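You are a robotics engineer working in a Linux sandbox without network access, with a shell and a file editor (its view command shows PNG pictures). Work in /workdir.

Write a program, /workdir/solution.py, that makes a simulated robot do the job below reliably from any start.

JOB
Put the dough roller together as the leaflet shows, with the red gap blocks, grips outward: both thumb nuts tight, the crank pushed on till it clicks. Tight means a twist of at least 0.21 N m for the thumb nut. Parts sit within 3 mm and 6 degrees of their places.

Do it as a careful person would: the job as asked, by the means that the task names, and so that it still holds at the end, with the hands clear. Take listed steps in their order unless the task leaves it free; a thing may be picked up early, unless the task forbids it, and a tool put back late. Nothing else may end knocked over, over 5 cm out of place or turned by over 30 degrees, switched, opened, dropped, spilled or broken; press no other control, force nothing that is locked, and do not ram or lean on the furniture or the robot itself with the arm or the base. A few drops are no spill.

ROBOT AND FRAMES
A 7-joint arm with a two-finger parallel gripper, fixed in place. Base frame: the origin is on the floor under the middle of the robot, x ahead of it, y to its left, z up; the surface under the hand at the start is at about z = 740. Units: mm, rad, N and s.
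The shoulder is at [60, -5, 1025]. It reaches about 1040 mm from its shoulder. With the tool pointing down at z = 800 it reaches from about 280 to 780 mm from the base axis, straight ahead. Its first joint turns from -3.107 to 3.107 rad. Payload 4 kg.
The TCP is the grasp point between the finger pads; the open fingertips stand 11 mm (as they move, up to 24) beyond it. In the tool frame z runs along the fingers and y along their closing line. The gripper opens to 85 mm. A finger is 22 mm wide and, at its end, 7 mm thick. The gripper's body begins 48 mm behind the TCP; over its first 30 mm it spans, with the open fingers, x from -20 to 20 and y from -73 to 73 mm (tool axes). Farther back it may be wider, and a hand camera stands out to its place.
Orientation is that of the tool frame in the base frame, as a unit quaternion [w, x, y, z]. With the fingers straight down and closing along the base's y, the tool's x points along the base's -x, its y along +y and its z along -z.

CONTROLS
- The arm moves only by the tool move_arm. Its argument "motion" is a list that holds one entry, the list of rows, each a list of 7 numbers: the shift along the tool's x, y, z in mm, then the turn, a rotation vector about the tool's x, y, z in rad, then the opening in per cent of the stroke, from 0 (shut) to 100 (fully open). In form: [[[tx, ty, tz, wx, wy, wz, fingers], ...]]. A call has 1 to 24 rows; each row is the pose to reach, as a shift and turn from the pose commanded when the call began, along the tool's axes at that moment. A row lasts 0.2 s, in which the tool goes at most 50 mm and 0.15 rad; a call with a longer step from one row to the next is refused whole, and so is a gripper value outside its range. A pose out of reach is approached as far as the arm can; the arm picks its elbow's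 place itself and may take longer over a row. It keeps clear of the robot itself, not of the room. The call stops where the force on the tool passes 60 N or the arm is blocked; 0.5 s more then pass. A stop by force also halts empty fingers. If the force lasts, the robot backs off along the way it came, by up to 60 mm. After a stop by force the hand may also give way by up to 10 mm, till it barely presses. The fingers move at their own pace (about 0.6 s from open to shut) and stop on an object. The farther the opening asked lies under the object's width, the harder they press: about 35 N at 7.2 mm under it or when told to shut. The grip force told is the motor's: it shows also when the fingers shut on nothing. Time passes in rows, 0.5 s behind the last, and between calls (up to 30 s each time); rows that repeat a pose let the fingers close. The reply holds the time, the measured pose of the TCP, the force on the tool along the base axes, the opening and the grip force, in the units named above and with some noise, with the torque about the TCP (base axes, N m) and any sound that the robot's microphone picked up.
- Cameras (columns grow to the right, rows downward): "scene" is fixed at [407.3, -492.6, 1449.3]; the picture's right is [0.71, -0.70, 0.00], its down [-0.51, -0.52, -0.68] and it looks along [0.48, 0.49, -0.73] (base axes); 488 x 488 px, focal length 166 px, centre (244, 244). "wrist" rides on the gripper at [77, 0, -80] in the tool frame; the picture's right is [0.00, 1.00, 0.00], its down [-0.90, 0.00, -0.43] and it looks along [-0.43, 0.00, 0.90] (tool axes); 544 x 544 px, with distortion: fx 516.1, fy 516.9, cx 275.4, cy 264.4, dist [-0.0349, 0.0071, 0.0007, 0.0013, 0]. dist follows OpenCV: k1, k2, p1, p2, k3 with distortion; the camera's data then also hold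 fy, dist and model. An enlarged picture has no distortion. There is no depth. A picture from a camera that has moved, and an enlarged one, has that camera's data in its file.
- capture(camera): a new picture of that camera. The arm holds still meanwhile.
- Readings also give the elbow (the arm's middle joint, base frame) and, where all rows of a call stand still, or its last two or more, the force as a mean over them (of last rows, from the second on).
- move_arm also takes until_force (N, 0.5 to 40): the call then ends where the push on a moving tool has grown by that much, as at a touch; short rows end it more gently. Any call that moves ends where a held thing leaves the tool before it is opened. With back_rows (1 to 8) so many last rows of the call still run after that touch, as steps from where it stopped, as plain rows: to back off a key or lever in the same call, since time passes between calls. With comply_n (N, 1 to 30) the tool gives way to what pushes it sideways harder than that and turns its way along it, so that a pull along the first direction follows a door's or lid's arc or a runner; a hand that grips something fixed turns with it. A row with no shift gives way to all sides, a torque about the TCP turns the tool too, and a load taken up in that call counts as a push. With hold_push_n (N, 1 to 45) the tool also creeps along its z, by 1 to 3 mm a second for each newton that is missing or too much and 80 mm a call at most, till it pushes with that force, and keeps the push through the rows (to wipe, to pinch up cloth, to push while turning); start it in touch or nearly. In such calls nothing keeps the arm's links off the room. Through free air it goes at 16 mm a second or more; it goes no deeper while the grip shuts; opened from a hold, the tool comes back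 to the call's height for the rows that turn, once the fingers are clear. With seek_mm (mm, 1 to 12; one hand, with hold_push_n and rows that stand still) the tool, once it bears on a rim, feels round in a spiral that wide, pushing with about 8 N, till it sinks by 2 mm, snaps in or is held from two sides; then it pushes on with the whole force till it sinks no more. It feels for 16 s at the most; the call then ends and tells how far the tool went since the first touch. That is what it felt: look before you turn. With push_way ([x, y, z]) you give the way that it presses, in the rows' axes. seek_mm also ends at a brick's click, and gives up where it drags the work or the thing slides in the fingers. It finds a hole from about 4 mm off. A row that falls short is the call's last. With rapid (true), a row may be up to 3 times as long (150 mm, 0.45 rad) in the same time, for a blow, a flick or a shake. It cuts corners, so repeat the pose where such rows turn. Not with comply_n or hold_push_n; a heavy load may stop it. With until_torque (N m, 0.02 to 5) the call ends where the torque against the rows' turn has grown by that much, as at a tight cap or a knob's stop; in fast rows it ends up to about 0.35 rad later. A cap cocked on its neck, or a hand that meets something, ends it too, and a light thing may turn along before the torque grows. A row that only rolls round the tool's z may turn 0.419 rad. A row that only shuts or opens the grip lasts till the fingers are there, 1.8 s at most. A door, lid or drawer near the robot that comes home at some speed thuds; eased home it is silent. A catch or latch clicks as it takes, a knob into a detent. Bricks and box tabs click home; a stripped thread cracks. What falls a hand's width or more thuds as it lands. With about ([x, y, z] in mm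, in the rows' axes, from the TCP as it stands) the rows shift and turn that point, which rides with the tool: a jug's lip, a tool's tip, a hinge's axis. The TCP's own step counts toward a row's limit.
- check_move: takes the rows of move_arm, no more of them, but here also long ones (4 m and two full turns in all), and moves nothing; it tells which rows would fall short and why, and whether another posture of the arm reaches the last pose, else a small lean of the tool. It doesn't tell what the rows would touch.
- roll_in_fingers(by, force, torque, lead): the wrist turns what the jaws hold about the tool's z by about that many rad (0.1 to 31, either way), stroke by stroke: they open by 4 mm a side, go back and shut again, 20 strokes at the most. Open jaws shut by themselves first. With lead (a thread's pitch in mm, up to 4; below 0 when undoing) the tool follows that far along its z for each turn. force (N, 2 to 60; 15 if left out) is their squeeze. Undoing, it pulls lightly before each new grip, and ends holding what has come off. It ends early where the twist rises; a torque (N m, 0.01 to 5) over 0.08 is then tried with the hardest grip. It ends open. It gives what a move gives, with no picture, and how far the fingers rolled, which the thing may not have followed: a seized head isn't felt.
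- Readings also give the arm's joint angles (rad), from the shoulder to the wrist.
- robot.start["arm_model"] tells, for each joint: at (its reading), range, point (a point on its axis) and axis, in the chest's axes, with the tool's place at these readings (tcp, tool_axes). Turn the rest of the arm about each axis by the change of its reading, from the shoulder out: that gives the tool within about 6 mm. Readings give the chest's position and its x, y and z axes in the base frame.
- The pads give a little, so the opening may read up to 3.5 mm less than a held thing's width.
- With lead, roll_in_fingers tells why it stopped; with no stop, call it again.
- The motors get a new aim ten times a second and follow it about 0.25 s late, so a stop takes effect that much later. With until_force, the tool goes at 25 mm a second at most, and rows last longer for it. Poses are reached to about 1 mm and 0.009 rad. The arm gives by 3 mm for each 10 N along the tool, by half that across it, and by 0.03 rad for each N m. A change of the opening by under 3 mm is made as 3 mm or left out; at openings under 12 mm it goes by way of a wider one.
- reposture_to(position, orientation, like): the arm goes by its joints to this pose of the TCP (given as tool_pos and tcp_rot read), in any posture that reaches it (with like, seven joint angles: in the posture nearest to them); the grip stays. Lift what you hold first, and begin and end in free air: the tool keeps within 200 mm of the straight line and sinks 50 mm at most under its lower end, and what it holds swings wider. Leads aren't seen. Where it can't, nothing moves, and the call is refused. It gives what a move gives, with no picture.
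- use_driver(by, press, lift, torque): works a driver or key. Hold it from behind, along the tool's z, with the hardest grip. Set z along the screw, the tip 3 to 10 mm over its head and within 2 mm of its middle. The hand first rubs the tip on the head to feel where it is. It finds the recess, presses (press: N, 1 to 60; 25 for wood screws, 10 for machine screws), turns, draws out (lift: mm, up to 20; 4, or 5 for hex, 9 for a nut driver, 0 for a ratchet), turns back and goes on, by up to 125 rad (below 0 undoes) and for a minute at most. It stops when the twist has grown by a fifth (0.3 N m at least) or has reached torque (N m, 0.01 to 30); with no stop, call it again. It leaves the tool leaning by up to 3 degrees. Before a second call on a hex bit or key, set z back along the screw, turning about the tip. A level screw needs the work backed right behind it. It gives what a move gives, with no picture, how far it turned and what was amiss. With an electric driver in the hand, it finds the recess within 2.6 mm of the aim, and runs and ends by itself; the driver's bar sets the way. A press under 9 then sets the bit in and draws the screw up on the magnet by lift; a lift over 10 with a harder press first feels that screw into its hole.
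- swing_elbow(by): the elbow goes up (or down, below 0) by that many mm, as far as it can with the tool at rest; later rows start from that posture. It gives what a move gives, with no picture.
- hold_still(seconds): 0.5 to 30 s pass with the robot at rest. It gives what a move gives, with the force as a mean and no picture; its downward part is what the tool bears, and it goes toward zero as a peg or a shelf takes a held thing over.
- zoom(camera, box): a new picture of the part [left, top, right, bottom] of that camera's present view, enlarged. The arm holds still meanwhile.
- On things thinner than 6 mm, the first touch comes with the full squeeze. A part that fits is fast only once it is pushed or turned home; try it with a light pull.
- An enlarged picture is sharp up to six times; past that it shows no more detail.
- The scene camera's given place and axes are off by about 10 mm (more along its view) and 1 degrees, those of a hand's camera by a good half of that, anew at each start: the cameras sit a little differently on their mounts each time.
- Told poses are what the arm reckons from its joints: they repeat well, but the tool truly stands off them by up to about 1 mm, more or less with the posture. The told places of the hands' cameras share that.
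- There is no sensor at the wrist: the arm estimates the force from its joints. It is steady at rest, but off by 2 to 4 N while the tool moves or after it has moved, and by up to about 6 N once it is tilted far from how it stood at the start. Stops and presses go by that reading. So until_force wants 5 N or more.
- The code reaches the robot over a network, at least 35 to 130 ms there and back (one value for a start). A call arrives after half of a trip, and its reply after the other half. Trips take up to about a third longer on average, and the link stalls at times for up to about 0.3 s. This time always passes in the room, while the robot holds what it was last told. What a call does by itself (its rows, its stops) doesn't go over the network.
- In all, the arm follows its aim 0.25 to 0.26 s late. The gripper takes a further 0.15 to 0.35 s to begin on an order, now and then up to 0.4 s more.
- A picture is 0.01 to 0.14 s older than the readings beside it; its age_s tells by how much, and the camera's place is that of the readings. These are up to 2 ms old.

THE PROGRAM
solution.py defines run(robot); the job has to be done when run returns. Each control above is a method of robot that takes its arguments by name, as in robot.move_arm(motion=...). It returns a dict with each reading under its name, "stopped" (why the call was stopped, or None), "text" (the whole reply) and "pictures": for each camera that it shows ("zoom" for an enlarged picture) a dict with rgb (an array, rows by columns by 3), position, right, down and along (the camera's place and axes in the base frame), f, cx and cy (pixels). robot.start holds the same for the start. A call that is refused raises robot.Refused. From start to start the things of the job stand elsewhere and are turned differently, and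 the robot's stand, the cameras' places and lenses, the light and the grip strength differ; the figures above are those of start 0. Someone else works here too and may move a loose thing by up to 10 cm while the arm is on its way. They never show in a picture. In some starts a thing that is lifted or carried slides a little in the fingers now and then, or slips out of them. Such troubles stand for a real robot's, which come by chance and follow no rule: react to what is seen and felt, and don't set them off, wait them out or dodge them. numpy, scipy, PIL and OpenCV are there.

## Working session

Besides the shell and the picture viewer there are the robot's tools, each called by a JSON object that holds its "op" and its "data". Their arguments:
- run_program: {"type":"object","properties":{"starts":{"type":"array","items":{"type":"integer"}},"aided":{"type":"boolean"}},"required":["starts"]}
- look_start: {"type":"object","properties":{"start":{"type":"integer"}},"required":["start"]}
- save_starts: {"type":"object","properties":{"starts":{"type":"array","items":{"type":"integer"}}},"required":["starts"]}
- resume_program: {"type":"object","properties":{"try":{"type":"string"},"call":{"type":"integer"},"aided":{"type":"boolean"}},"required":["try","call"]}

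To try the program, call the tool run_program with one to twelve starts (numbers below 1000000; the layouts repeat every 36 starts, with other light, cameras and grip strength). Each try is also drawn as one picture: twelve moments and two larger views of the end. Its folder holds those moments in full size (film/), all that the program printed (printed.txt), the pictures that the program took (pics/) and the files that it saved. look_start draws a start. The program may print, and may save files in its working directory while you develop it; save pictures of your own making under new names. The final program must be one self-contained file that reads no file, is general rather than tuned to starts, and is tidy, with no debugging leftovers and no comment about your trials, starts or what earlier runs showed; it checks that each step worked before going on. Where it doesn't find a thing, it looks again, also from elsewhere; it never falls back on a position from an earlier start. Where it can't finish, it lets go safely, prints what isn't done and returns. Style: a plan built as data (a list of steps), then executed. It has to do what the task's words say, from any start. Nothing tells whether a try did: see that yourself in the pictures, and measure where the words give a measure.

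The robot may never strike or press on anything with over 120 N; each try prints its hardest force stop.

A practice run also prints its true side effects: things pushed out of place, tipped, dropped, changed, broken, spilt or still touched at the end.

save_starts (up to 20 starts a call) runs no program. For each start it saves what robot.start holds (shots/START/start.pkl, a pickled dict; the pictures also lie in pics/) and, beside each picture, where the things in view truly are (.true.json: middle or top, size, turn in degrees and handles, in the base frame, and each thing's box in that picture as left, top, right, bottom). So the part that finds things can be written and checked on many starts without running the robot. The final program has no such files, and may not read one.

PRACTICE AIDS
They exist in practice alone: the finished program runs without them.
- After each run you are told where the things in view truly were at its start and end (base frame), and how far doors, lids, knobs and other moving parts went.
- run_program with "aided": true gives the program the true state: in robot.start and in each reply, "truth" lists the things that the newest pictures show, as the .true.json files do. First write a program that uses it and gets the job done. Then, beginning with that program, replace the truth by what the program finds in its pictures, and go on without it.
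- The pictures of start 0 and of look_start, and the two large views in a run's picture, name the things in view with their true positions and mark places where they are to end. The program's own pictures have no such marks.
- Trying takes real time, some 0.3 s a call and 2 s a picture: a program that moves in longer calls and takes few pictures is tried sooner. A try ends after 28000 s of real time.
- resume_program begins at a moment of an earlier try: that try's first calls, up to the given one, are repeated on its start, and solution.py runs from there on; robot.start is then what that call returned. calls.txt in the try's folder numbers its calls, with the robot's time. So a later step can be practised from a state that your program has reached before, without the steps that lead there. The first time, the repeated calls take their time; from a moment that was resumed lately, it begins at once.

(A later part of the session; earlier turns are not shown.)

```bash
cd /workdir && cat src/f_bench.py src/g_grasps.py
```

```text
# ---------------------------------------------------------------- what stands on the table, and ways round it

class Thing:
    """A thing that has been seen. Once it is built in, `seat` is its pose in the frame's axes."""

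    def __init__(self, kind, T):
        self.kind, self.name, self.shape = kind, kind.name, kind.shape
        self.pose, self.seat, self.fast = T, None, False

    @property
    def middle(self):
        return apply(self.pose, self.shape.middle)


class Bench:
    """`top` marks the grid's cells on the table; the hand keeps between its `ends` (in y), where walls may stand.

    `missed` lists the poses of the tool at which a grasp has failed."""

    def __init__(self, scene_camera):
        self.things, self.top, self.ends, self.scene_camera = [], None, (-np.inf, np.inf), scene_camera
        self.missed = []

    def set_top(self, top):
        self.top, self.ends = top, (GRID[top][:, 1].min() - 20, GRID[top][:, 1].max() + 20)

    def named(self, name):
        return [thing for thing in self.things if thing.name == name]

    @property
    def frame(self):
        return self.named("frame")[0]

    def others(self, *skip):
        return [(thing.shape, thing.pose) for thing in self.things if thing not in skip]

    def lookalikes(self, thing):
        """The other things that could be taken for this one by their colour."""
        return [(other.shape, other.pose) for other in self.things
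                if other is not thing and (other.shape is LEAFLET or other.kind.tint is thing.kind.tint)]

    def move_frame(self, T):
        self.frame.pose = T
        for thing in self.things:
            if thing.seat is not None:
                thing.pose = T @ thing.seat

    def room(self, shape, T, skip=(), far=12):
        """How far a shape at this pose is from the table, its ends and the things on it, up to `far` mm."""
        _, y, z = apply(T, shape.corners).T
        least = min(far, z.min() - TABLE, y.min() - self.ends[0], self.ends[1] - y.max())
        for other, U in self.others(*skip):
            if least > 0:
                least = clearance(shape, T, other, U, least)
        return least

    def hand_room(self, tool, opening, skip=(), far=12):
        """The same for the hand and forearm; only the fingers may touch the things to skip."""
        links = np.linspace(*forearm(tool), 12)
        least = min(self.room(WRIST, tool, (), far + 3) - 3, np.linalg.norm(links - self.scene_camera, axis=1).min() - 75)
        for leaflet in self.named("leaflet"):
            least = min(least, LEAFLET.distance(apply(inv(leaflet.pose), links)).min() - 55)
        return self.room(fingers(opening), tool, skip, least) if least > 0 else least

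    def carry_room(self, tool, opening, load, far=12):
        """The same for the hand with its load, which is None or a thing and its pose in the tool's axes."""
        if load is None:
            return self.hand_room(tool, opening, (), far)
        thing, held = load
        kept, self.things = self.things, [other for other in self.things if other is not thing]
        least = self.room(thing.shape, tool @ held, (), self.hand_room(tool, opening, (), far))
        self.things = kept
        return least

    def clear(self, path, opening, load):
        """Whether the hand and its load keep clear along a path: by 9 mm, or less where its ends are tight."""
        ends = [(T[:3, 3], self.carry_room(T, opening, load) - 1) for T in (path[0], path[-1])]
        for T in dense(path, 14, 7):
            need = min(9, *(least + 0.04 * np.linalg.norm(T[:3, 3] - at) for at, least in ends))
            if not reachable(T, -3) or self.carry_room(T, opening, load) < need:
                return False
        return True

    def hop(self, poses, floor, opening, load):
        """The poses, each at the least height over `floor` at which it and its neighbours are well clear."""
        def raised(T, z):
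            return within_reach(shift(0, 0, z - T[2, 3]) @ T, 2)

        heights = [next((z for z in np.arange(floor, 1260, 14) if self.carry_room(raised(T, z), opening, load, 16) > 15), 1260)
                   for T in poses]
        heights = np.array([max(heights[max(k - 1, 0):k + 2]) for k in range(len(poses))])
        heights = np.minimum(np.maximum.accumulate(heights), np.maximum.accumulate(heights[::-1])[::-1])
        return [raised(T, z) for T, z in zip(poses, heights)]

    def routes(self, start, roll, goal, opening, load=None):
        """Clear ways from one pose of the tool to another, low ones first; each is a list of legs."""
        if load is None:
            straight = [start, *sweep(start, roll, goal)[1:-1], goal]
            if self.clear(straight, opening, load):
                yield [straight[1:]]

        def backed(T, along, outward):
            centre = T[:3, 3] if load is None else apply(T @ load[1], load[0].shape.middle)
            away = (centre - self.frame.middle) * (1, 1, 0) if outward else 0 * Z
            return shift(outward * unit(away) * (np.linalg.norm(away) < 170)) @ T @ shift(0, 0, -along) if T[2, 3] < 1000 else T

        lowest_end = min(start[2, 3], goal[2, 3])
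        backs = [(0, 0), *[(0, 50)] * len(self.named("frame")), (90, 0), (180, 0)]
        for floor, back in itertools.product((lowest_end + 12, max(lowest_end + 60, 980)), backs):
            first, last = backed(start, *back), backed(goal, *back)
            over = self.hop(sweep(first, roll, last), floor, opening, load)
            if over[0][2, 3] < first[2, 3]:
                over[0] = first
            if over[-1][2, 3] < last[2, 3]:
                over[-1] = last
            legs = [[first], over[:1], over[1:], [last], [goal]]
            legs = [leg for leg, before in zip(legs, [[start]] + legs) if max(gap(before[-1], leg[-1])) > 0.5]
            if self.clear([start] + sum(legs, []), opening, load):
                yield legs


# ---------------------------------------------------------------- grasps, and choosing among them

# tool: the tool's pose in the part's axes
Grasp = namedtuple("Grasp", "tool width cost")
# part: a pose of the part; it comes and goes along `way` for `mouth` mm; lean: the most that the tool may lean there;
# early: how far the part has still to slide by itself from there; floor: a level that the hand has to stay over
Spot = namedtuple("Spot", "part way mouth cost lean early floor", defaults=(Z, 20, 0, 80, 0, TABLE))
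# opening: that of the open fingers; back: where the open hand comes from or goes to
Hold = namedtuple("Hold", "cost spot tool opening back")


def pinch(point, closing, pointing, width, depth, cost=0):
    """The two grasps (camera on either side) whose fingertips stand `depth` mm beyond the point."""
    at = np.asarray(point, float) + (depth - fingertip(width)) * pointing
    return [Grasp(pose(np.c_[np.cross(y, pointing), y, pointing], at), width, cost) for y in (closing, -closing)]


def downward(axis, degrees):
    return -turn(axis, degrees)[:3, 2]


def all_round(point, closing, width, step, depths, cost, asides=(0,)):
    """Grasps on one closing line from all its sides, with the pads `asides` mm off it."""
    grasps = []
    for degrees, depth, aside in itertools.product(range(0, 360, step), depths, asides):
        pointing = turn(closing, degrees)[:3, :3] @ np.roll(closing, 1)
        grasps += pinch(point + aside * np.cross(closing, pointing), closing, pointing, width, depth, cost - depth + abs(aside))
    return grasps


def face_grasps(closing, low, high, cost):
    """Grasps on two opposite faces of a box; the less of them the pads cover, the more they cost."""
    size, middle = np.subtract(high, low), np.add(high, low) / 2
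    face = np.array(list(itertools.product(*(np.arange(0.5, s) - s / 2 for s in np.where(closing, 1, size)))))
    grasps = []
    for grasp in all_round(middle, closing, size @ closing, 15, (-2.5, 2, 6), 0, (-10, -5, 0, 5, 10)):
        x, _, z = apply(inv(grasp.tool), middle + face).T
        covered = ((np.abs(x) < 10.5) & (z < fingertip(grasp.width) - 0.5)).sum()
        if covered > 28:
            grasps.append(grasp._replace(cost=cost + 1500 / covered))
    return grasps


def roller_grasps():
    return [g for x, pitch, depth in itertools.product((0.5, -12, 13, -24, 25), range(-32, 33, 8), (10, 4))
            for g in pinch((x, 0, 0), Y, downward(Y, pitch), 36, depth, abs(x) + 4 * (10 - depth))]


def block_grasps():
    grasps = []
    for pitch, out in itertools.product(range(-20, 71, 10), (0, 3.5)):
        sin, cos = np.sin(np.radians(pitch)), np.cos(np.radians(pitch))
        z = 12 + 7 * abs(sin)
        x = 5.5 + out + (11 * cos if pitch >= 0 else (11 - (27.9 - z) * sin) / cos)
        grasps += pinch((x, 0, z), Y, downward(Y, pitch), 14, 0, 1.5 * out)
    tab = (3.4, -7, 11), (16, 7, 27.9)
    faces = [(X, (-16, -7, 11), (16, 7, 22.1), -3), (Y, *tab, 8), (Z, *tab, 14), (Y, (0, -9.9, 0.3), (3.4, 9.9, 27.9), 10),
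             (Z, (-13.2, -6, 0), (3.4, 6, 27.9), 8)]
    return grasps + [g for face in faces for g in face_grasps(*face)]


def bar_grasps(point, width, depth, rolls, pitches):
    """Grasps across a round bar that runs along x."""
    return [g for pitch, roll in itertools.product(pitches, rolls)
            for g in pinch(point, turn(X, roll)[:3, 1], turn(X, roll)[:3, :3] @ downward(Y, pitch), width, depth)]


def bridge_grasps():
    return bar_grasps((0, 0, 7), 13.8, 6, range(-180, 180, 15), range(-30, 31, 10))


def crank_grasps():
    return [g._replace(cost=x - 15) for x in (15, 31)
            for g in bar_grasps((x, 37, 0), 21.4, 7, range(-180, 180, 20), range(-30, 31, 10))]


def nut_grasps():
    upright = [g for pitch in (0, 2, 4, 6) for g in pinch((0, 0, 11), Y, downward(Y, pitch), 29.5, 6.5, 8 * pitch)]
    on_faces = [g for depth in (-2, 3, 8) for g in pinch((0, 0, 7.5), Z, X, 15, depth, 30 - depth)]
    on_rim = [all_round((0, 0, 10), Y, 29.5, 10, (depth,), cost, (-6, 0, 6))[::2] for depth, cost in ((3, 14), (-1.5, 50))]
    return upright + on_faces + sum(on_rim, [])


def feed_grasps():
    grasps = all_round((SOCKET_X, 0, 42), X, 8, 15, (6,), 40)
    for roll, y in itertools.product(range(-90, 91, 10), (-16, -8, 0, 8, 16)):
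        sin, cos = abs(np.sin(np.radians(roll))), np.cos(np.radians(roll))
        if y * roll <= 0:
            grasps += pinch((55.5, y, 64.8 + max(8 * sin, 11 * sin - 3 * cos)), X, downward(X, roll), 4.6, 0,
                            0.1 * abs(y + 16 * np.sin(np.radians(roll))))
    return grasps


def spun(axis, step):
    return [turn(axis, a) for a in range(0, 360, step)]


# twins: turns that leave the part as it is; parks: its directions that point up where it is put down for a new grasp
Handling = namedtuple("Handling", "grasps twins parks")
HANDLING = {
    "steel roller": Handling(roller_grasps, spun(X, 10), [Z]),
    "wooden roller": Handling(roller_grasps, [a @ b for a in spun(Z, 180) for b in spun(X, 10)], [Z]),
    "red block": Handling(block_grasps, [np.eye(4)], [Z, Y, -Y, X]),
    "bridge": Handling(bridge_grasps, spun(Z, 180), tipped([29, 90])),
    "thumb nut": Handling(nut_grasps, spun(Z, 20), [Z, X]),
    "feed table": Handling(feed_grasps, spun(Z, 180), tipped([68.5])),
    "crank": Handling(crank_grasps, [np.eye(4)], [Z, -Z])}


@lru_cache(None)
def grasps_of(name):
    """The part's grasps in which only the pads touch it."""
    shape = KINDS[name].shape
    return [g for g in HANDLING[name].grasps() if clearance(fingers(g.width + 2), g.tool, shape, np.eye(4)) > 0.3
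            and clearance(WRIST, g.tool, shape, np.eye(4)) > 3]


def strain(spot, tool):
    """A cost for poses of the tool at a spot that are hard on the arm; endless for those out of reach."""
    lean, roll = lean_of(tool), np.abs(roll_of(tool))
    able = (lean < spot.lean) & (roll < 166) & reachable(tool) & reachable(shift(spot.way * spot.mouth) @ tool)
    cost = (lean / 20) ** 2 + (np.maximum(roll - 60, 0) / 50) ** 2 + (np.maximum(30 - reach_left(tool), 0) / 12) ** 2
    return np.where(able, spot.cost + cost, np.inf)


def best_hold(bench, thing, spots, grasp):
    """The best way to have the part in this grasp at any of the spots, or None."""
    options = []
    for spot in spots:
        tool = spot.part @ grasp.tool
        if lean_of(tool) < spot.lean:
            missed = sum(max(gap(tool, T)) < 12 for T in bench.missed)
            options.append((float(strain(spot, tool)) + 50 * missed, spot, tool))
    best, lay = Hold(np.inf, None, None, None, None), thing.pose
    for cost, spot, tool in sorted(options, key=lambda option: option[0]):
        if cost + 2 < best.cost:
            hold = free_hold(bench, thing, spot, tool, grasp.width)
            if hold is not None and cost + hold.cost < best.cost:
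                best = hold._replace(cost=cost + hold.cost)
    thing.pose = lay
    return best if best.spot else None


def free_hold(bench, thing, spot, tool, width):
    """How the hand can come to and go from the part at this spot; the cost tells how tight that is."""
    least = 8
    for out in np.linspace(0, spot.mouth, int(spot.mouth / 20) + 2):
        thing.pose = shift(spot.way * out) @ spot.part
        least = min(least, bench.hand_room(shift(spot.way * out) @ tool, width, [thing], least))
        if least < 1.2:
            return None
    thing.pose, holds = spot.part, []
    for spread, away in itertools.product((18, 9), (-tool[:3, 2], Z)):
        room, back = least, shift(55 * away) @ tool
        for T in [tool] + between(tool, back, 19, 10):
            room = min(room, bench.hand_room(T, width + spread, [thing], room)) if room >= 1.2 else room
        if room >= 1.2 and reachable(back):
            holds.append(Hold(16 / room + (18 - spread) / 3, spot, tool, width + spread, back))
            if room == least:
                break
    return min(holds, key=lambda hold: hold.cost, default=None)


def ways_out(bench, thing):
    """Spots for the part as it lies: straight up if it comes free that way, else to the sides where it does."""
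    def spot(way):
        for out in range(5, 170, 5):
            room = bench.room(thing.shape, shift(way * out) @ thing.pose, [thing])
            if room < least:
                return []
            if room > 7 and out >= 20:
                return [Spot(thing.pose, way, out, out / 20)]
        return []

    least = min(bench.room(thing.shape, thing.pose, [thing]), 0) - 1.5
    sides = [turn(Z, yaw)[:3, :3] @ unit([1, 0, rise]) for yaw in range(0, 360, 30) for rise in (2, 0.7, 0.15)]
    return spot(Z) or sorted(sum(map(spot, sides), []), key=lambda s: s.mouth)[:6] or [Spot(thing.pose, Z, 80)]


def parking_spots(bench, thing):
    """Spots in free, handy places of the table where the part could be put down."""
    shape, handling = thing.shape, HANDLING[thing.name]
    cells = GRID[::3, ::3][cv2.erode(bench.top.astype(np.uint8), np.ones((15, 15), np.uint8))[::3, ::3] > 0]
    places = []
    for level in (TABLE, BOARD):
        points = cells + (level + 14) * Z
        free = np.minimum(np.abs(points[:, 1:2] - bench.ends).min(1) - 50, 130)
        edge = np.full(len(points), -1e3)
        for other in bench.things:
            local = apply(inv(other.pose), points)
            if other.name == "board":
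                edge = np.maximum(edge, (BOARD_SHAPE.high - np.abs(local))[:, :2].min(1))
            elif other is not thing:
                free = np.minimum(free, other.shape.distance(local))
        edge *= 1 if level == BOARD else -1
        out = np.linalg.norm((points - SHOULDER)[:, :2], axis=1)
        score = free - 0.3 * np.abs(out - 520) - 0.08 * np.linalg.norm(points - thing.middle, axis=1)
        fits = (free > shape.radius + 12) & (edge > shape.radius + 6)
        places += [(s, p, level) for s, p in zip(score[fits], points[fits])]
    chosen = []
    for _, point, level in sorted(places, key=lambda place: -place[0]):
        if len(chosen) < 3 and all(np.linalg.norm(point - other) > 110 for other, _ in chosen):
            chosen.append((point, level))
    return [Spot(resting(shape, up, level + 2, yaw, point), early=2, floor=level) for point, level in chosen
            for up in handling.parks for yaw in range(0, 360, 360 if shape is NUT and up[2] == 1 else 40)]


def twinned(thing, spots):
    return [spot._replace(part=spot.part @ twin) for spot in spots for twin in HANDLING[thing.name].twins]


class Planner:
    """Finds the cheapest chain of carries that takes a part to its seat, by way of the table if need be.

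    `costs` has a row for each site (where the part lies, its seat, places to park it) and a column for each grasp.
    An entry is a hopeful guess till a chain needs it; then its hold is worked out and kept in `holds`."""

    def __init__(self, bench, thing, seats):
        self.bench, self.thing, self.grasps, self.holds = bench, thing, grasps_of(thing.name), {}
        sites = [ways_out(bench, thing), seats, *([spot] for spot in parking_spots(bench, thing))]
        self.sites = [twinned(thing, spots) for spots in sites]
        tools = np.array([g.tool for g in self.grasps])
        hands = np.array([apply(g.tool, np.vstack([fingers(g.width).corners, WRIST.corners])) for g in self.grasps])

        def guess(spot):
            room = np.minimum((hands @ spot.part[2, :3]).min(1) + spot.part[2, 3] - spot.floor, 8)
            return np.where(room < 1.2, np.inf, strain(spot, spot.part @ tools) + 16 / np.maximum(room, 1))

        self.costs = np.array([np.min([guess(spot) for spot in spots], 0) for spots in self.sites])
        self.costs += [g.cost / 2 for g in self.grasps]

    def cheapest_chain(self):
        """Pairs of site and grasp, two for each carry."""
        left = np.where(np.arange(len(self.sites)) == 1, 0, np.inf)
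        for _ in range(4):
            onward = (self.costs[1:] + left[1:, None]).min(0)
            left = np.minimum(left, (self.costs + onward).min(1) + 30)
        chain, site = [], 0
        while site != 1 and np.isfinite(left[site]):
            number = int((self.costs[site] + onward).argmin())
            chain += [(site, number), (1 + int((self.costs[1:, number] + left[1:]).argmin()), number)]
            site = chain[-1][0]
        return chain

    def first_carry(self):
        """The first two pairs of the cheapest chain that can be done; none if there is no such chain."""
        while True:
            chain = self.cheapest_chain()
            unknown = next((pair for pair in chain if pair not in self.holds), None)
            if unknown is None:
                return chain[:2]
            grasp = self.grasps[unknown[1]]
            hold = self.holds[unknown] = best_hold(self.bench, self.thing, self.sites[unknown[0]], grasp)
            self.costs[unknown] = np.inf if hold is None else hold.cost + grasp.cost / 2
```

```bash
cd /workdir && cat src/h_scout.py src/j_plan.py
```

```text
# ---------------------------------------------------------------- moving about and looking

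STOCK = [("leaflet", 1), ("frame", 1), ("bridge", 1), ("board", 2), ("wooden roller", 1), ("steel roller", 1),
         ("red block", 2), ("blue block", 2), ("thumb nut", 2), ("crank", 1), ("feed table", 1)]
SEEN = 0.36


class Scout:
    """Moves the arm through free air, and keeps the bench up to date from the hand camera."""

    def __init__(self, robot):
        self.robot, self.arm, self.bench = robot, Arm(robot), Bench(robot.start["pictures"]["scene"]["position"])
        self.camera = Camera(robot.start["pictures"]["wrist"], self.arm.tool)
        self.load, self.width, self.origin = None, 0, None

    def route(self, goal):
        def unbumped(legs):
            path = dense([arm.aim, *sum(legs, [])], 14, 7)
            return not any(max(gap(T, bump)) < 20 for bump in arm.bumps for T in path)

        arm = self.arm
        routes = filter(unbumped, self.bench.routes(arm.aim, arm.roll, goal, arm.opening, self.load))
        return next((legs for legs in itertools.islice(routes, 4) if not legs or arm.reaches(sum(legs, []))), None)

    def travel(self, goal):
        legs = self.route(goal)
        for leg in legs or ():
            self.arm.go(*thinned([self.arm.aim, *leg])[1:], mm=45 if self.load is None else 32)
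        return legs is not None

    def look(self, point=None, radius=1e4):
        if self.load is not None:
            self.load[0].pose = self.arm.tool @ self.load[1]
        window = self.camera.window(self.arm.tool, self.arm.tool[:3, 3] if point is None else point, radius)
        picture = self.robot.zoom(camera="wrist", box=window)["pictures"]["zoom"]
        return View(picture, self.camera, self.arm.tool, self.arm.opening)

    def survey(self, ahead=0):
        """Pictures of the whole table from above."""
        views, side = [], np.sign(self.arm.tool[1, 3] + 0.01)
        for k, y in enumerate((265 * side, 0, -265 * side)):
            for x, z, lean in [(640, 1290, 10), (560, 1270, 40)][::-1 if k == 1 else 1]:
                for more in (0, 6, 12):
                    tool = turn(X, y / 36) @ turn(Y, -lean - more) @ turn(Z, 180) @ DOWN
                    if self.travel(shift((x + ahead - 5 * more, y, z) - (tool @ self.camera.on_tool)[:3, 3]) @ tool):
                        views.append(self.look())
                        break
        if not views:
            raise Trouble("the arm can't get over the table")
        return views

    def viewpoints(self, point, distance, eyes, target):
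        """Poses of the tool that aim the camera at the point from other sides than `eyes`, the handiest first."""
        out, options = unit((point - SHOULDER) * (1, 1, 0)), []
        marks = apply(target.pose, target.shape.core)
        for lean, roll in itertools.product((0, 12, 24, 36), range(-150, 151, 30)):
            tool = tool_at(point, out * np.sin(np.radians(lean)) - Z * np.cos(np.radians(lean)), roll)
            camera = tool @ self.camera.on_tool @ self.camera.mount
            eye = point - distance * camera[:3, 2]
            tool = shift(eye - camera[:3, 3]) @ tool
            if (14 < angle(eye - point, Z) < 50 and all(angle(eye - point, e - point) > 30 for e in eyes)
                    and reachable(tool, 4)):
                hidden = np.any([shape.hides(apply(inv(T), eye), apply(inv(T), marks), -0.5)
                                 for shape, T in self.bench.others(target)] or [marks[:, 0] * 0], axis=0).mean()
                options.append((lean + 0.15 * abs(roll - self.arm.roll) + 0.1 * abs(roll) + 150 * hidden, tool))
        tools = (tool for _, tool in sorted(options, key=lambda option: option[0]))
        return (tool for tool in tools if self.bench.hand_room(tool, self.arm.opening, far=20) > 18)

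    def views_of(self, thing, count=2, distance=270, radius=None, eyes=()):
        views = []
        for _ in range(count):
            tools = self.viewpoints(thing.middle, distance, [*eyes, *(view.eye for view in views)], thing)
            if any(map(self.travel, itertools.islice(tools, 8))):
                views.append(self.look(thing.middle, radius or thing.shape.radius + 28))
        if not views and not eyes:
            raise Trouble(f"the camera can't get a view of the {thing.name}")
        return views

    def take_stock(self):
        """Surveys the table, calibrates the camera on the fingers and the frame, and finds all things."""
        bench, views = self.bench, self.survey()
        find_pads(views[::2])
        self.camera.table[:] = np.median(np.concatenate([view.tones[~view.covered()] for view in views]), 0)
        bench.set_top(table_top(views))
        spare = [-70, 50]
        for name, count in STOCK:
            for _ in range(count):
                score, T = find(views, KINDS[name], bench.others(), bench.top)
                while score < SEEN and spare:
                    views += self.survey(spare.pop())
                    score, T = find(views, KINDS[name], bench.others(), bench.top)
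                note("stock", name, score, T)  # dev
                if score >= SEEN:
                    bench.things.append(Thing(KINDS[name], T))
            if name == "frame":
                if not bench.named("frame"):
                    raise Trouble("the frame was not found")
                close = self.views_of(bench.frame, 4, 370, 160)
                bench.frame.pose = calibrate(self.camera.mount, views, close, FRAME, level(bench.frame.pose))
                note("calibrated", offset(np.eye(4), self.camera.mount), agreement(close, FRAME, bench.frame.pose))  # dev
        guesses = [board.pose @ twin for board in bench.named("board") for twin in spun(Z, 180)]
        if guesses:
            bench.things.append(Thing(KINDS["bosses"], max(guesses, key=lambda T: agreement(views, BOSSES, T))))

    def find_again(self, thing):
        """Looks for a thing that isn't where it was: first round about, then all over the table."""
        bench, kind = self.bench, thing.kind
        others, best = bench.others(thing), (0, None)
        for looks in (lambda: self.views_of(thing, 3, 400, 1e4), self.survey, lambda: self.survey(-70)):
            views = looks()
            best = best_of([best, find(views, kind, others, bench.top)])
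            note("find again", thing.name, *best)  # dev
            if best[0] < kind.sure + 0.1:
                best = best_of([best, find_askew(views, kind, others, bench.lookalikes(thing), bench.top)])
                note("find askew", thing.name, *best)  # dev
            if best[0] >= SEEN:
                break
        if best[0] < SEEN / 2:
            raise Trouble(f"the {thing.name} was not found")
        thing.pose = best[1]

    def inspect(self, thing):
        """Measures a loose part from close by."""
        kind, others = thing.kind, self.bench.others(thing)
        for _ in range(3):
            views = self.views_of(thing)
            rests = [*kind.rests, (thing.pose[2, :3], lowest(kind.shape, thing.pose))]
            score, T = locate(views, kind, rests, thing.middle, 22, others, self.bench.lookalikes(thing))
            note("inspect", thing.name, score, T)  # dev
            if score > 0.4:
                if kind.shape is STEEL:
                    T = max((T @ twin for twin in spun(Z, 180)), key=lambda U: agreement(views, SPLINE, U, others))
                thing.pose = fit(views, kind.shape, T, others, (2, 1.2, 0.8, 0.6))
                show(views, [(kind.shape, thing.pose)], others)  # dev
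                return
            self.find_again(thing)
        raise Trouble(f"the {thing.name} could not be made out")

    def measure_frame(self, views):
        """Fits the frame to the views; tells whether they bear it out."""
        frame = self.bench.frame
        others = self.bench.others(frame)
        T = fit(views, FRAME, frame.pose, others, prior=near(frame.pose, (6, 6, 1), (0.15, 0.15, 3)))
        score = agreement(views, FRAME, T, others)
        note("frame", score, offset(frame.pose, T))  # dev
        if score > 0.33:
            self.bench.move_frame(T)
        return score > 0.33

    def follow_frame(self):
        """Finds the frame anew after it has been moved."""
        frame = self.bench.frame
        loose = [(thing.shape, thing.pose) for thing in self.bench.things if thing.seat is None and thing is not frame]
        score, T = find(self.views_of(frame, 2, 450, 1e4), frame.kind._replace(tint=None), loose, self.bench.top)
        note("follow frame", score, T)  # dev
        if score < 0.3:
            raise Trouble("the frame was not found")
        self.bench.move_frame(level(T))
        self.measure_frame(self.views_of(frame, 2, 370, 160))


def level(T):
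    """The pose set flat on the table."""
    return shift(*T[:2, 3], TABLE) @ turn(Z, heading(T[:3, 0]))


# ---------------------------------------------------------------- the plan

# seats: the part's right poses in the frame's axes; axis: its own axis whose lean tells whether it sits square;
# it goes in against `way` by the skill `finish`, from `mouth` mm out, and its guides have it from `guided` mm on;
# early: how far before the seat it may be let go to slide home; lean: the most that the tool may lean;
# do: what carries the step out and checks it
Step = namedtuple("Step", "title part seats axis finish mouth guided way early lean do",
                  defaults=(Z, (0,), 80, Fitter.build_in))
ENDS = ((1, "crank side"), (-1, "other side"))
CRANK_SEATS = [shift(107.7, SLOT_Y, STEEL_Z) @ twin for twin in spun(X, 15)]
PLAN = [
    Step("steel roller into the slots", "steel roller", [shift(0, SLOT_Y, STEEL_Z)], X, Fitter.lower, 74, 30),
    *(Step(f"red gap block into its slot, grip outward, {end}", "red block",
           [shift(side * 81.6, SLOT_Y, BLOCK_Z) @ turn(Z, 90 - 90 * side)], unit([1, 0, 1]), Fitter.lower, 61, 44,
           early=(0, 10, 20, 30, 40)) for side, end in ENDS),
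    Step("wooden roller into the slots", "wooden roller", [shift(0, SLOT_Y, WOOD_Z)], X, Fitter.lower, 34, 12),
    Step("bridge onto the studs", "bridge", [shift(0, SLOT_Y, CHEEK_TOP)], Z, Fitter.lower, 29, 11),
    *(Step(f"thumb nut tight on its stud, {end}", "thumb nut", [shift(side * CHEEK_X, SLOT_Y - side * STUD_Y, 130)], Z,
           Fitter.screw_on, 21, 11, lean=7) for side, end in ENDS),
    Step("feed table into its sockets", "feed table", [shift(0, SOCKET_Y, 14)], Z, Fitter.lower, 23, 11),
    Step("crank pushed on till it clicks", "crank", CRANK_SEATS, X, Fitter.push_on, 23, 11, way=X),
    Step("crank's handle straight down", "crank", CRANK_SEATS, X, None, 1, 0, way=X, do=Fitter.hang_crank),
]


def run(robot):
    worker, left = Fitter(robot), list(PLAN)
    try:
        if not restore(worker, left):  # dev
            worker.take_stock()
        while left:
            keep(worker, left)  # dev
            left[0].do(worker, left[0])
            left.pop(0)
    except (Trouble, robot.Refused) as trouble:
        print(f"Stopped: {trouble}. Not done: {'; '.join(step.title for step in left)}.")
```

```bash
cd /workdir && cat src/i_work.py
```

```text
# ---------------------------------------------------------------- handling the parts

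NUDGES = [(0, 0), (1.3, 0), (-1.3, 0), (0, 1.4), (0, -1.4), (2.5, 1), (-2.5, -1), (-1, 2.5), (1, -2.5)]
THREAD_PITCH, NUT_TORQUE = 1.25, 0.36


class Carrier(Scout):
    """Picks parts up, keeps track of them in the fingers, and puts them down."""

    def seat_spots(self, step):
        frame = self.bench.frame.pose
        way = frame[:3, :3] @ step.way
        return [Spot(shift(way * early) @ frame @ seat, way, step.mouth - early, early / 2, step.lean, early)
                for seat in step.seats for early in step.early]

    def plan_carry(self, thing, step):
        """A grasp, how to take the part with it, where to bring it, and whether that is its seat."""
        bench, arm = self.bench, self.arm
        planner = Planner(bench, thing, self.seat_spots(step))
        for _ in range(120):
            carry = planner.first_carry()
            if not carry:
                break
            grasp, (pick, put) = planner.grasps[carry[0][1]], (planner.holds[pair] for pair in carry)
            lifted, poised = (shift(hold.spot.way * hold.spot.mouth) @ hold.tool for hold in (pick, put))
            there = self.route(pick.back)
            way = None if there is None else sum(there, []) + [pick.tool, lifted]
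            if way is None or not arm.reaches(way):
                planner.costs[carry[0]] = np.inf
                continue
            routes = bench.routes(lifted, roll_of(lifted), poised, grasp.width, (thing, inv(grasp.tool)))
            if any(arm.reaches(way + sum(legs, []) + [put.tool]) for legs in itertools.islice(routes, 3)):
                note("plan", thing.name, "site", carry[1][0], "width", grasp.width, "cost", float(grasp.cost), pick.cost, put.cost, "lean", lean_of(pick.tool), lean_of(put.tool), "roll", roll_of(pick.tool), roll_of(put.tool), "early", put.spot.early, "open", pick.opening, put.opening, "tries", _, len(planner.holds), "chain", len(planner.cheapest_chain()) // 2)  # dev
                return grasp, pick, put, carry[1][0] == 1
            planner.costs[carry[1]] = np.inf
        raise Trouble(f"no way was found to carry the {thing.name}")

    def take_hold(self, thing, grasp, hold):
        arm, others = self.arm, self.bench.others(thing)
        thing.pose, self.origin = hold.spot.part, hold.spot
        if not self.travel(hold.back):
            raise Trouble(f"the hand can't get to the {thing.name}")
        view = self.look(thing.middle, thing.shape.radius + 20)
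        T = fit([view], thing.shape, thing.pose, others, (3, 2, 1.2, 0.8, 0.6), near(thing.pose, 1, 1.5))
        score = merit([view], thing.kind, T, others)
        note("before grasp", score, offset(thing.pose, T))  # dev
        show([view], [(thing.shape, T)], others)  # dev
        if score < 0.25 and view.shows(thing.shape, thing.pose, others):
            raise Trouble(f"the {thing.name} is no longer where it was")
        change = T @ inv(thing.pose) if score >= 0.25 else np.eye(4)
        thing.pose, tool, back = change @ thing.pose, change @ hold.tool, change @ hold.back
        arm.asked = hold.opening
        arm.go(back)
        arm.grip(hold.opening)
        if arm.follow([tool], 8, until_force=9) and gap(arm.tool, tool)[0] > 2:
            self.bench.missed.append(tool)
            arm.go(back)
            raise Trouble(f"the hand met something on its way to the {thing.name}")
        arm.grip(0)
        note("gripped", arm.opening, arm.reply["finger_force"], arm.force, offset(np.eye(4), inv(arm.tool) @ tool))  # dev
        along_pads = (inv(arm.tool) @ tool)[:3, 3] * (1, 0, 1)
        self.load, self.width = (thing, shift(along_pads) @ inv(grasp.tool)), grasp.width
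        if not self.holding() or arm.opening > grasp.width + 1.5:
            self.bench.missed.append(tool)
            self.let_go(hold)
            raise Trouble(f"the fingers missed the {thing.name}")

    def holding(self):
        return self.load is not None and self.arm.opening > max(self.width - 8, self.width / 2)

    def lift(self, spot):
        arm = self.arm
        if arm.follow([shift(spot.way * spot.mouth) @ arm.aim], 12, until_force=22) or not self.holding():
            raise Trouble(f"the {self.load[0].name} didn't come along")
        note("lifted", arm.opening, arm.force)  # dev

    def measure_load(self, view):
        """Finds how the part sits in the fingers now, also if it has slid in them."""
        (thing, held), tool = self.load, self.arm.tool
        shape, others = thing.shape, self.bench.others(thing)
        if not self.holding():
            raise Trouble(f"the {thing.name} has slipped out")

        def settled(T, reaches):
            T = fit([view], shape, T, others, reaches, near(T, (3, 1, 3), (3, 6, 2), tool))
            return merit([view], thing.kind, T, others), T

        best = settled(tool @ held, (4, 2.5, 1.5, 1, 0.6))
        note("in hand", best[0], offset(held, inv(tool) @ best[1]))  # dev
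        if best[0] < 0.6:
            slid = best_of(settled(T, (2.5, 1.5, 1, 0.6)) for T in search_in_hand(view, thing.kind, held))
            note("slid?", slid[0], offset(held, inv(tool) @ slid[1]))  # dev
            best = slid if slid[0] > max(best[0] + 0.12, 0.45) else best
        if best[0] > 0.25:
            self.load, thing.pose = (thing, inv(tool) @ best[1]), best[1]

    def hold_for(self, spots):
        """The best way to bring the part, as it sits in the fingers, to any of the spots, or None."""
        thing, held = self.load
        return best_hold(self.bench, thing, twinned(thing, spots), Grasp(inv(held), self.width, 0))

    def poise(self, hold, step=None):
        """Brings the held part just before its spot, set right by pictures; gives the hold as it stands then."""
        arm, bench, thing = self.arm, self.bench, self.load[0]
        for _ in range(3):
            spot, before = hold.spot, bench.frame.pose
            if not self.travel(shift(spot.way * spot.mouth) @ hold.tool):
                break
            view = self.look()
            self.measure_load(view)
            if step is not None and self.measure_frame([view]):
                change = bench.frame.pose @ inv(before)
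                spot = spot._replace(part=change @ spot.part, way=change[:3, :3] @ spot.way)
            show([view], [(thing.shape, thing.pose), (FRAME, bench.frame.pose)], bench.others(bench.frame))  # dev
            tool = spot.part @ inv(self.load[1])
            if max(gap(tool, hold.tool)) < 4:
                return hold._replace(spot=spot)
            hold = self.hold_for([spot] if step is None else self.seat_spots(step))
            note("new hold", None if hold is None else hold.cost)  # dev
            if hold is None:
                break
        raise Trouble(f"the {thing.name} can't be brought to its place")

    def short_of(self, spot):
        """How far (mm) the held part still is from the spot, along its way."""
        return ((self.arm.tool @ self.load[1])[:3, 3] - spot.part[:3, 3]) @ spot.way

    def feed_in(self, spot, force, beyond):
        """Moves the held part along its way till it bears on something; gives how far it is from the spot."""
        self.arm.follow([shift(-spot.way * beyond) @ spot.part @ inv(self.load[1])], 5, until_force=force)
        note("fed in", self.short_of(spot), self.arm.force, self.arm.reply["stopped"])  # dev
        if not self.holding():
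            raise Trouble(f"the {self.load[0].name} has slipped out")
        return self.short_of(spot)

    def let_go(self, hold):
        arm, (thing, held) = self.arm, self.load
        thing.pose, self.load = arm.tool @ held, None
        arm.grip(hold.opening)
        arm.follow([shift(hold.back[:3, 3] - hold.tool[:3, 3]) @ arm.aim], 15)
        self.open_wide()

    def open_wide(self):
        if self.arm.asked < STROKE and self.bench.hand_room(self.arm.tool, STROKE) > 4:
            self.arm.grip(STROKE)

    def put_down(self, hold):
        hold = self.poise(hold)
        self.feed_in(hold.spot, 7, 1)
        self.let_go(hold)

    def free_hand(self):
        """After trouble: puts a held part down in a free place, and opens the fingers clear of things."""
        arm, bench = self.arm, self.bench
        if self.holding():
            thing = self.load[0]
            try:
                hold = self.hold_for(parking_spots(bench, thing)) or self.hold_for([self.origin])
                if hold is not None:
                    self.put_down(hold)
            except Trouble:
                pass
        if self.holding():
            arm.follow([shift(0, 0, TABLE - lowest(thing.shape, arm.tool @ self.load[1])) @ arm.aim], 8, until_force=7)
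            self.let_go(Hold(0, None, arm.aim, arm.opening + 10, arm.aim @ shift(0, 0, -50)))
        elif self.load is not None:
            thing, held = self.load
            thing.pose, self.load = arm.tool @ held, None
            thing.pose = shift(0, 0, TABLE + 10 - lowest(thing.shape, thing.pose)) @ thing.pose
            arm.grip(self.width + 8)
            arm.follow([within_reach(shift(0, 0, 40) @ arm.aim)], 15, until_force=15)
        self.open_wide()


class Fitter(Carrier):
    """Builds the parts in. Each of the skills `lower`, `screw_on` and `push_on` begins with the part before its seat."""

    def enter(self, hold, step, force):
        """Feeds the held part in till its guides have it, feeling round if it bears on a rim; gives the spot so found."""
        arm, frame = self.arm, self.bench.frame.pose[:3, :3]
        across = frame @ (np.c_[X, Y] if step.way[2] else np.c_[Z, Y])
        for nudge in NUDGES:
            spot = hold.spot._replace(part=shift(across @ nudge) @ hold.spot.part)
            if self.short_of(spot) + spot.early > step.guided:
                arm.go(shift(spot.way * spot.mouth) @ spot.part @ inv(self.load[1]), mm=10)
            short = self.feed_in(spot, force, 0 if spot.early else 2.5)
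            if short + spot.early < step.guided:
                return spot
            arm.go(shift(spot.way * (spot.mouth - short)) @ arm.aim, mm=10)
            self.measure_load(self.look())
        raise Trouble(f"the {self.load[0].name} doesn't go in")

    def lower(self, hold, step):
        spot = self.enter(hold, step, 9)
        if self.short_of(spot) > 3:
            self.feed_in(spot, 12, 0)
        self.let_go(hold)

    def screw_on(self, hold, step):
        arm, nut = self.arm, self.load[0]
        spot = self.enter(hold, step, 7)
        for _ in range(6):
            short = self.short_of(spot)
            reply = arm.take(self.robot.roll_in_fingers(by=31, force=20, torque=NUT_TORQUE, lead=THREAD_PITCH))
            note("rolled", self.short_of(spot), reply["text"])  # dev
            if reply["stopped"] or self.short_of(spot) > short - 0.3:
                break
        nut.fast = "torque asked" in (reply["stopped"] or "")
        self.let_go(hold)

    def push_on(self, hold, step):
        arm, crank = self.arm, self.load[0]
        arm.heard.clear()
        spot = self.enter(hold, step, 10)
        for force, beyond in ((20, 3), (30, 6), (30, 9)):
            if not arm.heard:
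                self.feed_in(spot, force, beyond)
        note("pushed", arm.heard)  # dev
        crank.fast = any("snap" in sound or "click" in sound for sound in arm.heard)
        arm.follow([shift(spot.way * max(self.short_of(spot), 0)) @ spot.part @ inv(self.load[1])], 3)
        self.let_go(hold)

    def misfit(self, thing, step):
        """How far (mm) the part is from its seat: along the way in, and else (with 2 degrees of lean for a mm)."""
        T = inv(self.bench.frame.pose) @ thing.pose
        misfits = []
        for seat in step.seats:
            off = T[:3, 3] - seat[:3, 3]
            lean = min(angle(T[:3, :3] @ step.axis, (seat @ twin)[:3, :3] @ step.axis) for twin in HANDLING[thing.name].twins)
            misfits.append((max(np.linalg.norm(np.cross(off, step.way)), lean / 2), off @ step.way))
        across, along = min(misfits)
        return along, across

    def in_place(self, thing, step):
        along, across = self.misfit(thing, step)
        return abs(along) < 2.6 and across < (4.5 if thing.fast else 2.8)

    def look_at_seat(self, thing, step):
        """Measures the part if it sits in its seat or on the way into it, twice if in doubt; tells whether it does."""
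        bench, views = self.bench, []
        for _ in range(2):
            views += self.views_of(thing, 2, 300, 140, [view.eye for view in views])
            if not self.measure_frame(views):
                self.follow_frame()
            frame, others = bench.frame.pose, bench.others(thing)
            guesses = [frame @ shift(step.way * out) @ seat for seat in step.seats for out in range(0, step.mouth, 6)]
            poses = [fit(views, thing.shape, T, others, (4, 2, 1.2, 0.8), near(T, 5, 8)) for T in guesses]
            score, T = best_of((merit(views, thing.kind, T, others), T) for T in poses)
            if score > 0.33:
                thing.pose = T
            note("at seat?", thing.name, score, *map(float, self.misfit(thing, step)))  # dev
            show(views, [(thing.shape, thing.pose), (FRAME, frame)], bench.others(bench.frame))  # dev
            if score < 0.2 or score > 0.33 and self.in_place(thing, step):
                break
        return score > 0.33

    def hold_through(self, thing, spots):
        """The cost, grasp and holds of the best way to have the part at each of these lists of spots in turn."""
        options = [(np.inf, None, [])]
        for grasp in grasps_of(thing.name):
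            holds = list(itertools.takewhile(bool, (best_hold(self.bench, thing, choice, grasp) for choice in spots)))
            if len(holds) == len(spots):
                options.append((grasp.cost / 2 + sum(hold.cost for hold in holds), grasp, holds))
        return min(options, key=lambda option: option[0])

    def advance(self, thing, step):
        """Takes the part to its seat and fits it, or to a place from where it can be taken better."""
        along, across = self.misfit(thing, step)
        if along < step.guided and across < 4.5 and step.finish is not Fitter.lower:
            spot = Spot(thing.pose, self.bench.frame.pose[:3, :3] @ step.way, 0, 0, step.lean)
            _, grasp, holds = self.hold_through(thing, [twinned(thing, [spot])])
            if not holds:
                raise Trouble(f"the hand can't get at the {thing.name}")
            self.take_hold(thing, grasp, holds[0])
            seat = spot._replace(part=shift(-spot.way * along) @ thing.pose, mouth=step.mouth)
            return step.finish(self, holds[0]._replace(spot=seat), step)
        grasp, pick, put, to_seat = self.plan_carry(thing, step)
        self.take_hold(thing, grasp, pick)
        self.lift(pick.spot)
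        if to_seat:
            step.finish(self, self.poise(put, step), step)
        else:
            self.put_down(put)

    def build_in(self, step):
        """Does one step of the plan, and sees that the part sits."""
        bench = self.bench
        loose = [thing for thing in bench.named(step.part) if thing.seat is None]
        if not loose:
            loose = [Thing(KINDS[step.part], shift(0, 0, 200) @ bench.frame.pose)]
            self.find_again(loose[0])
            bench.things += loose
        thing = min(loose, key=lambda thing: np.linalg.norm(thing.middle - bench.frame.middle))
        complaint = f"the {step.part} doesn't sit"
        self.arm.bumps.clear()
        bench.missed.clear()
        for _ in range(9):
            try:
                along, across = self.misfit(thing, step)
                if not (across < 25 and along < step.mouth + 25 and self.look_at_seat(thing, step)):
                    self.inspect(thing)
                if self.in_place(thing, step) and (thing.fast or step.finish is Fitter.lower):
                    thing.seat = inv(bench.frame.pose) @ thing.pose
                    return
                self.advance(thing, step)
            except Trouble as trouble:
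                note("TROUBLE", trouble, self.arm.tool)  # dev
                complaint = str(trouble)
                self.free_hand()
        raise Trouble(complaint)

    def swing_crank(self, crank, degrees):
        """Turns the crank by its handle: by that much, or by as much of it as one grasp handily allows."""
        arm, axis, options = self.arm, self.bench.frame.pose @ shift(0, SLOT_Y, STEEL_Z), []
        for stroke in {np.clip(degrees, -most, most) for most in (50, 33, 20)}:
            arc = [axis @ turn(X, part) @ inv(axis) @ crank.pose for part in np.linspace(0, stroke, 9)]
            cost, grasp, holds = self.hold_through(crank, [[Spot(T, Z, 0)] for T in arc[::4]])
            options.append((cost - 0.4 * abs(stroke), grasp, holds, arc))
        _, grasp, holds, arc = min(options, key=lambda option: option[0])
        if not holds:
            raise Trouble("the hand can't get at the crank")
        note("swing", float(degrees), gap(arc[0], arc[-1])[1], float(grasp.cost), [round(float(h.cost), 1) for h in holds], [round(lean_of(h.tool)) for h in holds])  # dev
        self.take_hold(crank, grasp, holds[0])
        held = inv(arc[0]) @ arm.aim
        arm.follow([T @ held for T in arc[1:]], 4, 4, until_force=14)
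        note("swung", arm.force, arm.reply["stopped"])  # dev
        self.let_go(min(holds, key=lambda hold: gap(hold.tool, arm.tool)[1]))

    def hang_crank(self, step):
        """Brings the crank's handle straight down, as the leaflet shows it."""
        crank = self.bench.named(step.part)[0]
        crank.seat = None
        for _ in range(9):
            _, y, z = (inv(self.bench.frame.pose) @ crank.pose)[:3, 1]
            off = np.degrees(np.arctan2(y, -z))
            note("crank off", float(off))  # dev
            if abs(off) < 3.5:
                return
            try:
                self.swing_crank(crank, -off)
            except Trouble as trouble:
                note("TROUBLE", trouble, self.arm.tool)  # dev
                self.free_hand()
            if not (self.look_at_seat(crank, step) and self.in_place(crank, step)):
                raise Trouble("the crank no longer sits")
        raise Trouble("the crank's handle doesn't come down")
```

```bash
cd /workdir && cat dev/hooks.py dev/build.py dev/ed.py dev/plan.py dev/data.py; cat dev/t26.py; ls dev runs shots
```

```text
# ---- dev hooks
import pickle as _pickle, time as _time, traceback as _tb
_LOG=[]; _IMS=[]; _VIEWS=[]; _N=[0,0.0]
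np.set_printoptions(precision=2,suppress=True,linewidth=250)
def _f(a):
    if isinstance(a,np.ndarray) and a.shape==(4,4): return f'<{a[0,3]:.1f} {a[1,3]:.1f} {a[2,3]:.1f} yaw{heading(a[:3,0]):.0f} tilt{angle(a[:3,2],Z):.0f}>'
    if isinstance(a,np.ndarray) and a.shape==(6,): return '['+' '.join(f'{v:.1f}' for v in a[:3])+' | '+' '.join(f'{v:.1f}' for v in np.degrees(a[3:]))+']'
    if isinstance(a,np.ndarray): return '['+' '.join(f'{v:.1f}' for v in a.ravel())+']'
    if isinstance(a,float): return f'{a:.2f}'
    return str(a)
def note(*a):
    _LOG.append(f'{_N[0]:4d} {_N[1]:5.0f}s c{_time.process_time():.0f} '+' '.join(_f(x) for x in a))
def show(views,things,others=()):
    for v in views:
        im=np.ascontiguousarray(v.rgb).copy()
        for k,(shape,T) in enumerate(things):
            m=Match(v,shape,T,[o for o in others if o[0] is not shape or np.abs(o[1]-T).max()>8],1)
            for p in m.pixels: cv2.circle(im,tuple(np.round(p*8).astype(int)),7,(255,0,255) if k==0 else (255,255,0),-1,cv2.LINE_AA,3)
        cv2.imwrite(f'ov{v.call:04d}.jpg',im[:,:,::-1])
def keep(w,left):
    note('STEP',left[0].title, w.bench.ends if len(left)==len(PLAN) else '')
    _pickle.dump(dict(left=len(left),top=np.packbits(w.bench.top),mount=w.camera.mount,table=w.camera.table,cam=(w.camera.on_tool,w.camera.f,w.camera.centre,w.camera.size),things=[(t.name,t.pose,t.seat) for t in w.bench.things]),open(f'state{_N[0]:04d}.pkl','wb'))
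def restore(w,left):
    if not _STATE: return False
    import base64; s=_pickle.loads(base64.b64decode(_STATE))
    del left[:len(left)-s['left']]
    w.bench.set_top(np.unpackbits(s['top'])[:GRID[...,0].size].reshape(GRID.shape[:2])>0)
    w.camera.mount[:]=s['mount']; w.camera.table[:]=s['table']; w.camera.on_tool,w.camera.f,w.camera.centre,w.camera.size=s['cam']
    for n,T,seat in [(n.replace("bosses","cradles"),T,q) for n,T,q in s["things"]]:
        t=Thing(KINDS[n],T); t.seat=seat; t.fast=seat is not None and n in('crank','thumb nut'); w.bench.things.append(t)
    w.arm.asked=w.arm.opening
    return True
_look=Scout.look
def _look2(self,*a,**k):
    v=_look(self,*a,**k); v.call=_N[0]
    return v
Scout.look=_look2
_vinit=View.__init__
def _vinit2(self,picture,camera,tool,opening):
    _vinit(self,picture,camera,tool,opening)
    _VIEWS.append(dict(call=_N[0],pic={**picture,'rgb':cv2.imencode('.png',np.ascontiguousarray(picture['rgb']))[1]},tool=tool,opening=opening))
View.__init__=_vinit2
class _Spy:
    def __init__(s,r):
        s._r=r; s.start=r.start; s.Refused=r.Refused; s.calls=[]
        if _STATE:
            s.start=dict(r.start); s.start.setdefault('pictures',{})
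            if 'tool_pos' not in s.start: s.start=r.hold_still(seconds=0.5)
            s.start={**s.start,'pictures':{'wrist':dict(right=X,down=Y,along=Z,position=X,f=1,cx=1,cy=1,rgb=[0]),'scene':dict(position=[0,0,3000])}}
    def __getattr__(s,n):
        f=getattr(s._r,n)
        def g(**k):
            try: r=f(**k)
            except s.Refused as e:
                note('REFUSED',n,e); raise
            _N[0]+=1; _N[1]=r.get('time_s',_N[1])
            s.calls.append(f"{_N[0]} {n} { {a:b for a,b in k.items() if a!='motion'} } {r['text'] if n!='zoom' else ''}".replace('\n',' | '))
            if 'heard' in r['text']: note('SOUND',[l for l in r['text'].split('\n') if 'heard' in l])
            return r
        return g
_run=run
def run(robot):
    spy=_Spy(robot)
    try: _run(spy)
    except Exception:
        note('CRASH',_tb.format_exc()); print(_tb.format_exc()[-600:])
    finally:
        open('log.txt','w').write('\n'.join(_LOG)+'\n'); open('replies.txt','w').write('\n'.join(spy.calls)+'\n'); _pickle.dump(_VIEWS,open('views.pkl','wb'))
import sys,glob,base64,re
# build.py final | dev [state.pkl] [extra.py]
text=''.join(open(f).read() for f in sorted(glob.glob('/workdir/src/*.py')))
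if sys.argv[1]=='final':
    out=[]; lines=text.split('\n'); dedent=False
    for l in lines:
        if l.endswith('# dev'):
            dedent=l.strip().startswith('if not restore'); continue
        out.append(l[4:] if dedent else l); dedent=False
    text='\n'.join(out)
else:
    st=[a for a in sys.argv[2:] if a.endswith('.pkl')]
    text+=''.join(open(a).read() for a in sys.argv[2:] if a.endswith('.py'))
    text+=f"\n_STATE={base64.b64encode(open(st[0],'rb').read()) if st else None!r}\n"+open('/workdir/dev/hooks.py').read()
open('/workdir/solution.py','w').write(text); compile(text,'solution.py','exec'); print(len(text.split('\n')),'lines')
def sub(f,a,b,n=1):
    f='/workdir/src/'+f; s=open(f).read(); assert a in s,(f,a); open(f,'w').write(s.replace(a,b,n))
def cut(f,a,b,new):
    f='/workdir/src/'+f; s=open(f).read(); i=s.index(a); j=s.index(b,i) if b else len(s); open(f,'w').write(s[:i]+new+s[j:])
import sys; sys.path.insert(0,'/workdir/dev')
from data import *
G=src(); globals().update(G)
def bench_of(f):
    s=pickle.load(open(f,'rb')); b=Bench([0,0,3000])
    b.set_top(np.unpackbits(s['top'])[:GRID[...,0].size].reshape(GRID.shape[:2])>0)
    for n,T,seat in [(n.replace("bosses","cradles"),T,q) for n,T,q in s["things"]]:
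        t=Thing(KINDS[n],T); t.seat=seat; b.things.append(t)
    return b
def worker(b):
    w=Fitter.__new__(Fitter); w.bench=b; w.load=None; return w
import pickle,glob,sys,os
os.environ['OMP_NUM_THREADS']='1'
import numpy as np, cv2
def starts():
    out={}
    for f in sorted(glob.glob('/workdir/runs/01[1-3]_start*/data.pkl')): out[int(f.split('start')[1].split('/')[0])]=f
    return out
def load(s):
    d=pickle.load(open(starts()[s],'rb'))
    for e in d['log']: e['pic']['rgb']=cv2.imdecode(e['pic']['rgb'],1)
    return d
def save(name,ims,cols,size=None):
    ims=[cv2.resize(i,(size,size),interpolation=cv2.INTER_AREA) if size else i for i in ims]
    ims=[np.dstack([i]*3) if i.ndim==2 else i for i in ims]
    while len(ims)%cols: ims.append(np.zeros_like(ims[0]))
    cv2.imwrite(name,np.vstack([np.hstack(ims[i:i+cols]) for i in range(0,len(ims),cols)])[:,:,::-1])
def src(*names):
    g={}
    for n in names or sorted(os.path.basename(f) for f in glob.glob('/workdir/src/*.py')):
        f=glob.glob(f'/workdir/src/{n}*')[0]; exec(compile(open(f).read(),f,'exec'),g)
    return g
def draw(G,view,things,scale=1,others=(),own=False,im=None):
    im=cv2.resize(np.ascontiguousarray(view.rgb),None,fx=scale,fy=scale,interpolation=cv2.INTER_CUBIC) if im is None else im
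    for shape,T in things:
        m=G['Match'](view,shape,T,others,1,own)
        for p,b in zip(m.pixels,m.bounding):
            p=(p+0.5)*scale-0.5
            cv2.circle(im,tuple(np.round(p*8).astype(int)),8,(255,0,255) if b else (0,255,255),-1,cv2.LINE_AA,3)
    return im
def run_views(G,run):
    d=glob.glob(f'/workdir/runs/{run}*')[0]; L=pickle.load(open(d+'/views.pkl','rb'))
    for e in L: e['pic']['rgb']=cv2.imdecode(e['pic']['rgb'],1)
    cam=G['Camera'](L[0]['pic'],L[0]['tool']); st=sorted(glob.glob(d+'/state*.pkl'))
    if st:
        s=pickle.load(open(st[0],'rb')); cam.mount[:]=s['mount']; cam.table[:]=s['table']; cam.on_tool,cam.f,cam.centre,cam.size=s['cam']
    return {e['call']:G['View'](e['pic'],cam,e['tool'],e['opening']) for e in L},cam,[pickle.load(open(f,'rb')) for f in st]
from plan import *
import time
t=time.time(); print({n:len(grasps_of(n)) for n in HANDLING},time.time()-t)
def chain(b,thing,step):
    w=worker(b); t=time.time(); p=Planner(b,thing,w.seat_spots(step)); t1=time.time(); p.first_carry(); ch=p.cheapest_chain()
    return [(s,p.grasps[g].width,round(p.grasps[g].cost),round(p.holds[s,g].cost),round(lean_of(p.holds[s,g].tool))) for s,g in ch],len(p.holds),round(t1-t,1),round(time.time()-t1,1)
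for run,call in (('020_start41',72),('020_start52',71),('020_start36',110)):
    V,cam,st=run_views(G,run); b=bench_of(sorted(glob.glob(f'/workdir/runs/{run}/state*.pkl'))[1])
    th=min(b.named('red block'),key=lambda t:np.linalg.norm(t.middle-b.frame.middle))
    vs=[V[c] for c in V if call-4<=c<=call]
    pl={'020_start36':[628,16,756]}.get(run,th.middle)
    s,th.pose=locate(vs,th.kind,th.kind.rests,np.array(pl,float),22,b.others(th),b.lookalikes(th))
    print(run,s,th.pose[2,:3].round(2)); 
    for k in (1,2): print(chain(b,th,PLAN[k]))
dev:
base0.py
build.py
collect_main.py
d1.py
d2.py
d3.py
data.py
dims.py
e30.py
e31.py
e32.py
ed.py
gt0.pkl
gt1.pkl
hooks.py
log.sh
m.png
m2.png
mont.py
mount9.npy
mounts.pkl
o0
o1
plan.py
sheet.py
sheet_scene0.png
sheet_scene1.png
sheet_scene2.png
sheet_wrist0.png
sheet_wrist1.png
sheet_wrist2.png
sv0.pkl
sv1.pkl
t1.py
t10.py
t11.py
t12.py
t13.py
t14.py
t15.py
t2.py
t20.py
t21.py
t22.py
t23.py
t24.py
t25.py
t26.py
t3.py
t4.py
t5.py
t6.py
t7.py
t8.py
t9.py
tab.py

runs:
002_start1
004_start9
005_start9
006_start9
007_start9
008_start9
009_start9
010_start32
011_start13
011_start32
012_start0
012_start1
012_start10
012_start11
012_start2
012_start3
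012_start4
012_start5
012_start6
012_start7
012_start8
012_start9
013_start13
013_start15
013_start16
013_start21
013_start24
013_start26
013_start34
014_start4
015_start4
016_start9
017_start10
017_start3
018_start10
018_start11
018_start13
018_start3
019_start0
019_start1
019_start13
019_start15
019_start2
019_start32
019_start4
019_start9
020_start36
020_start38
020_start41
020_start43
020_start52
020_start58

shots:
0
1
10
11
12
13
14
15
16
17
18
19
2
20
21
22
23
24
25
26
27
28
29
3
30
31
32
33
34
35
4
5
6
7
8
9
```

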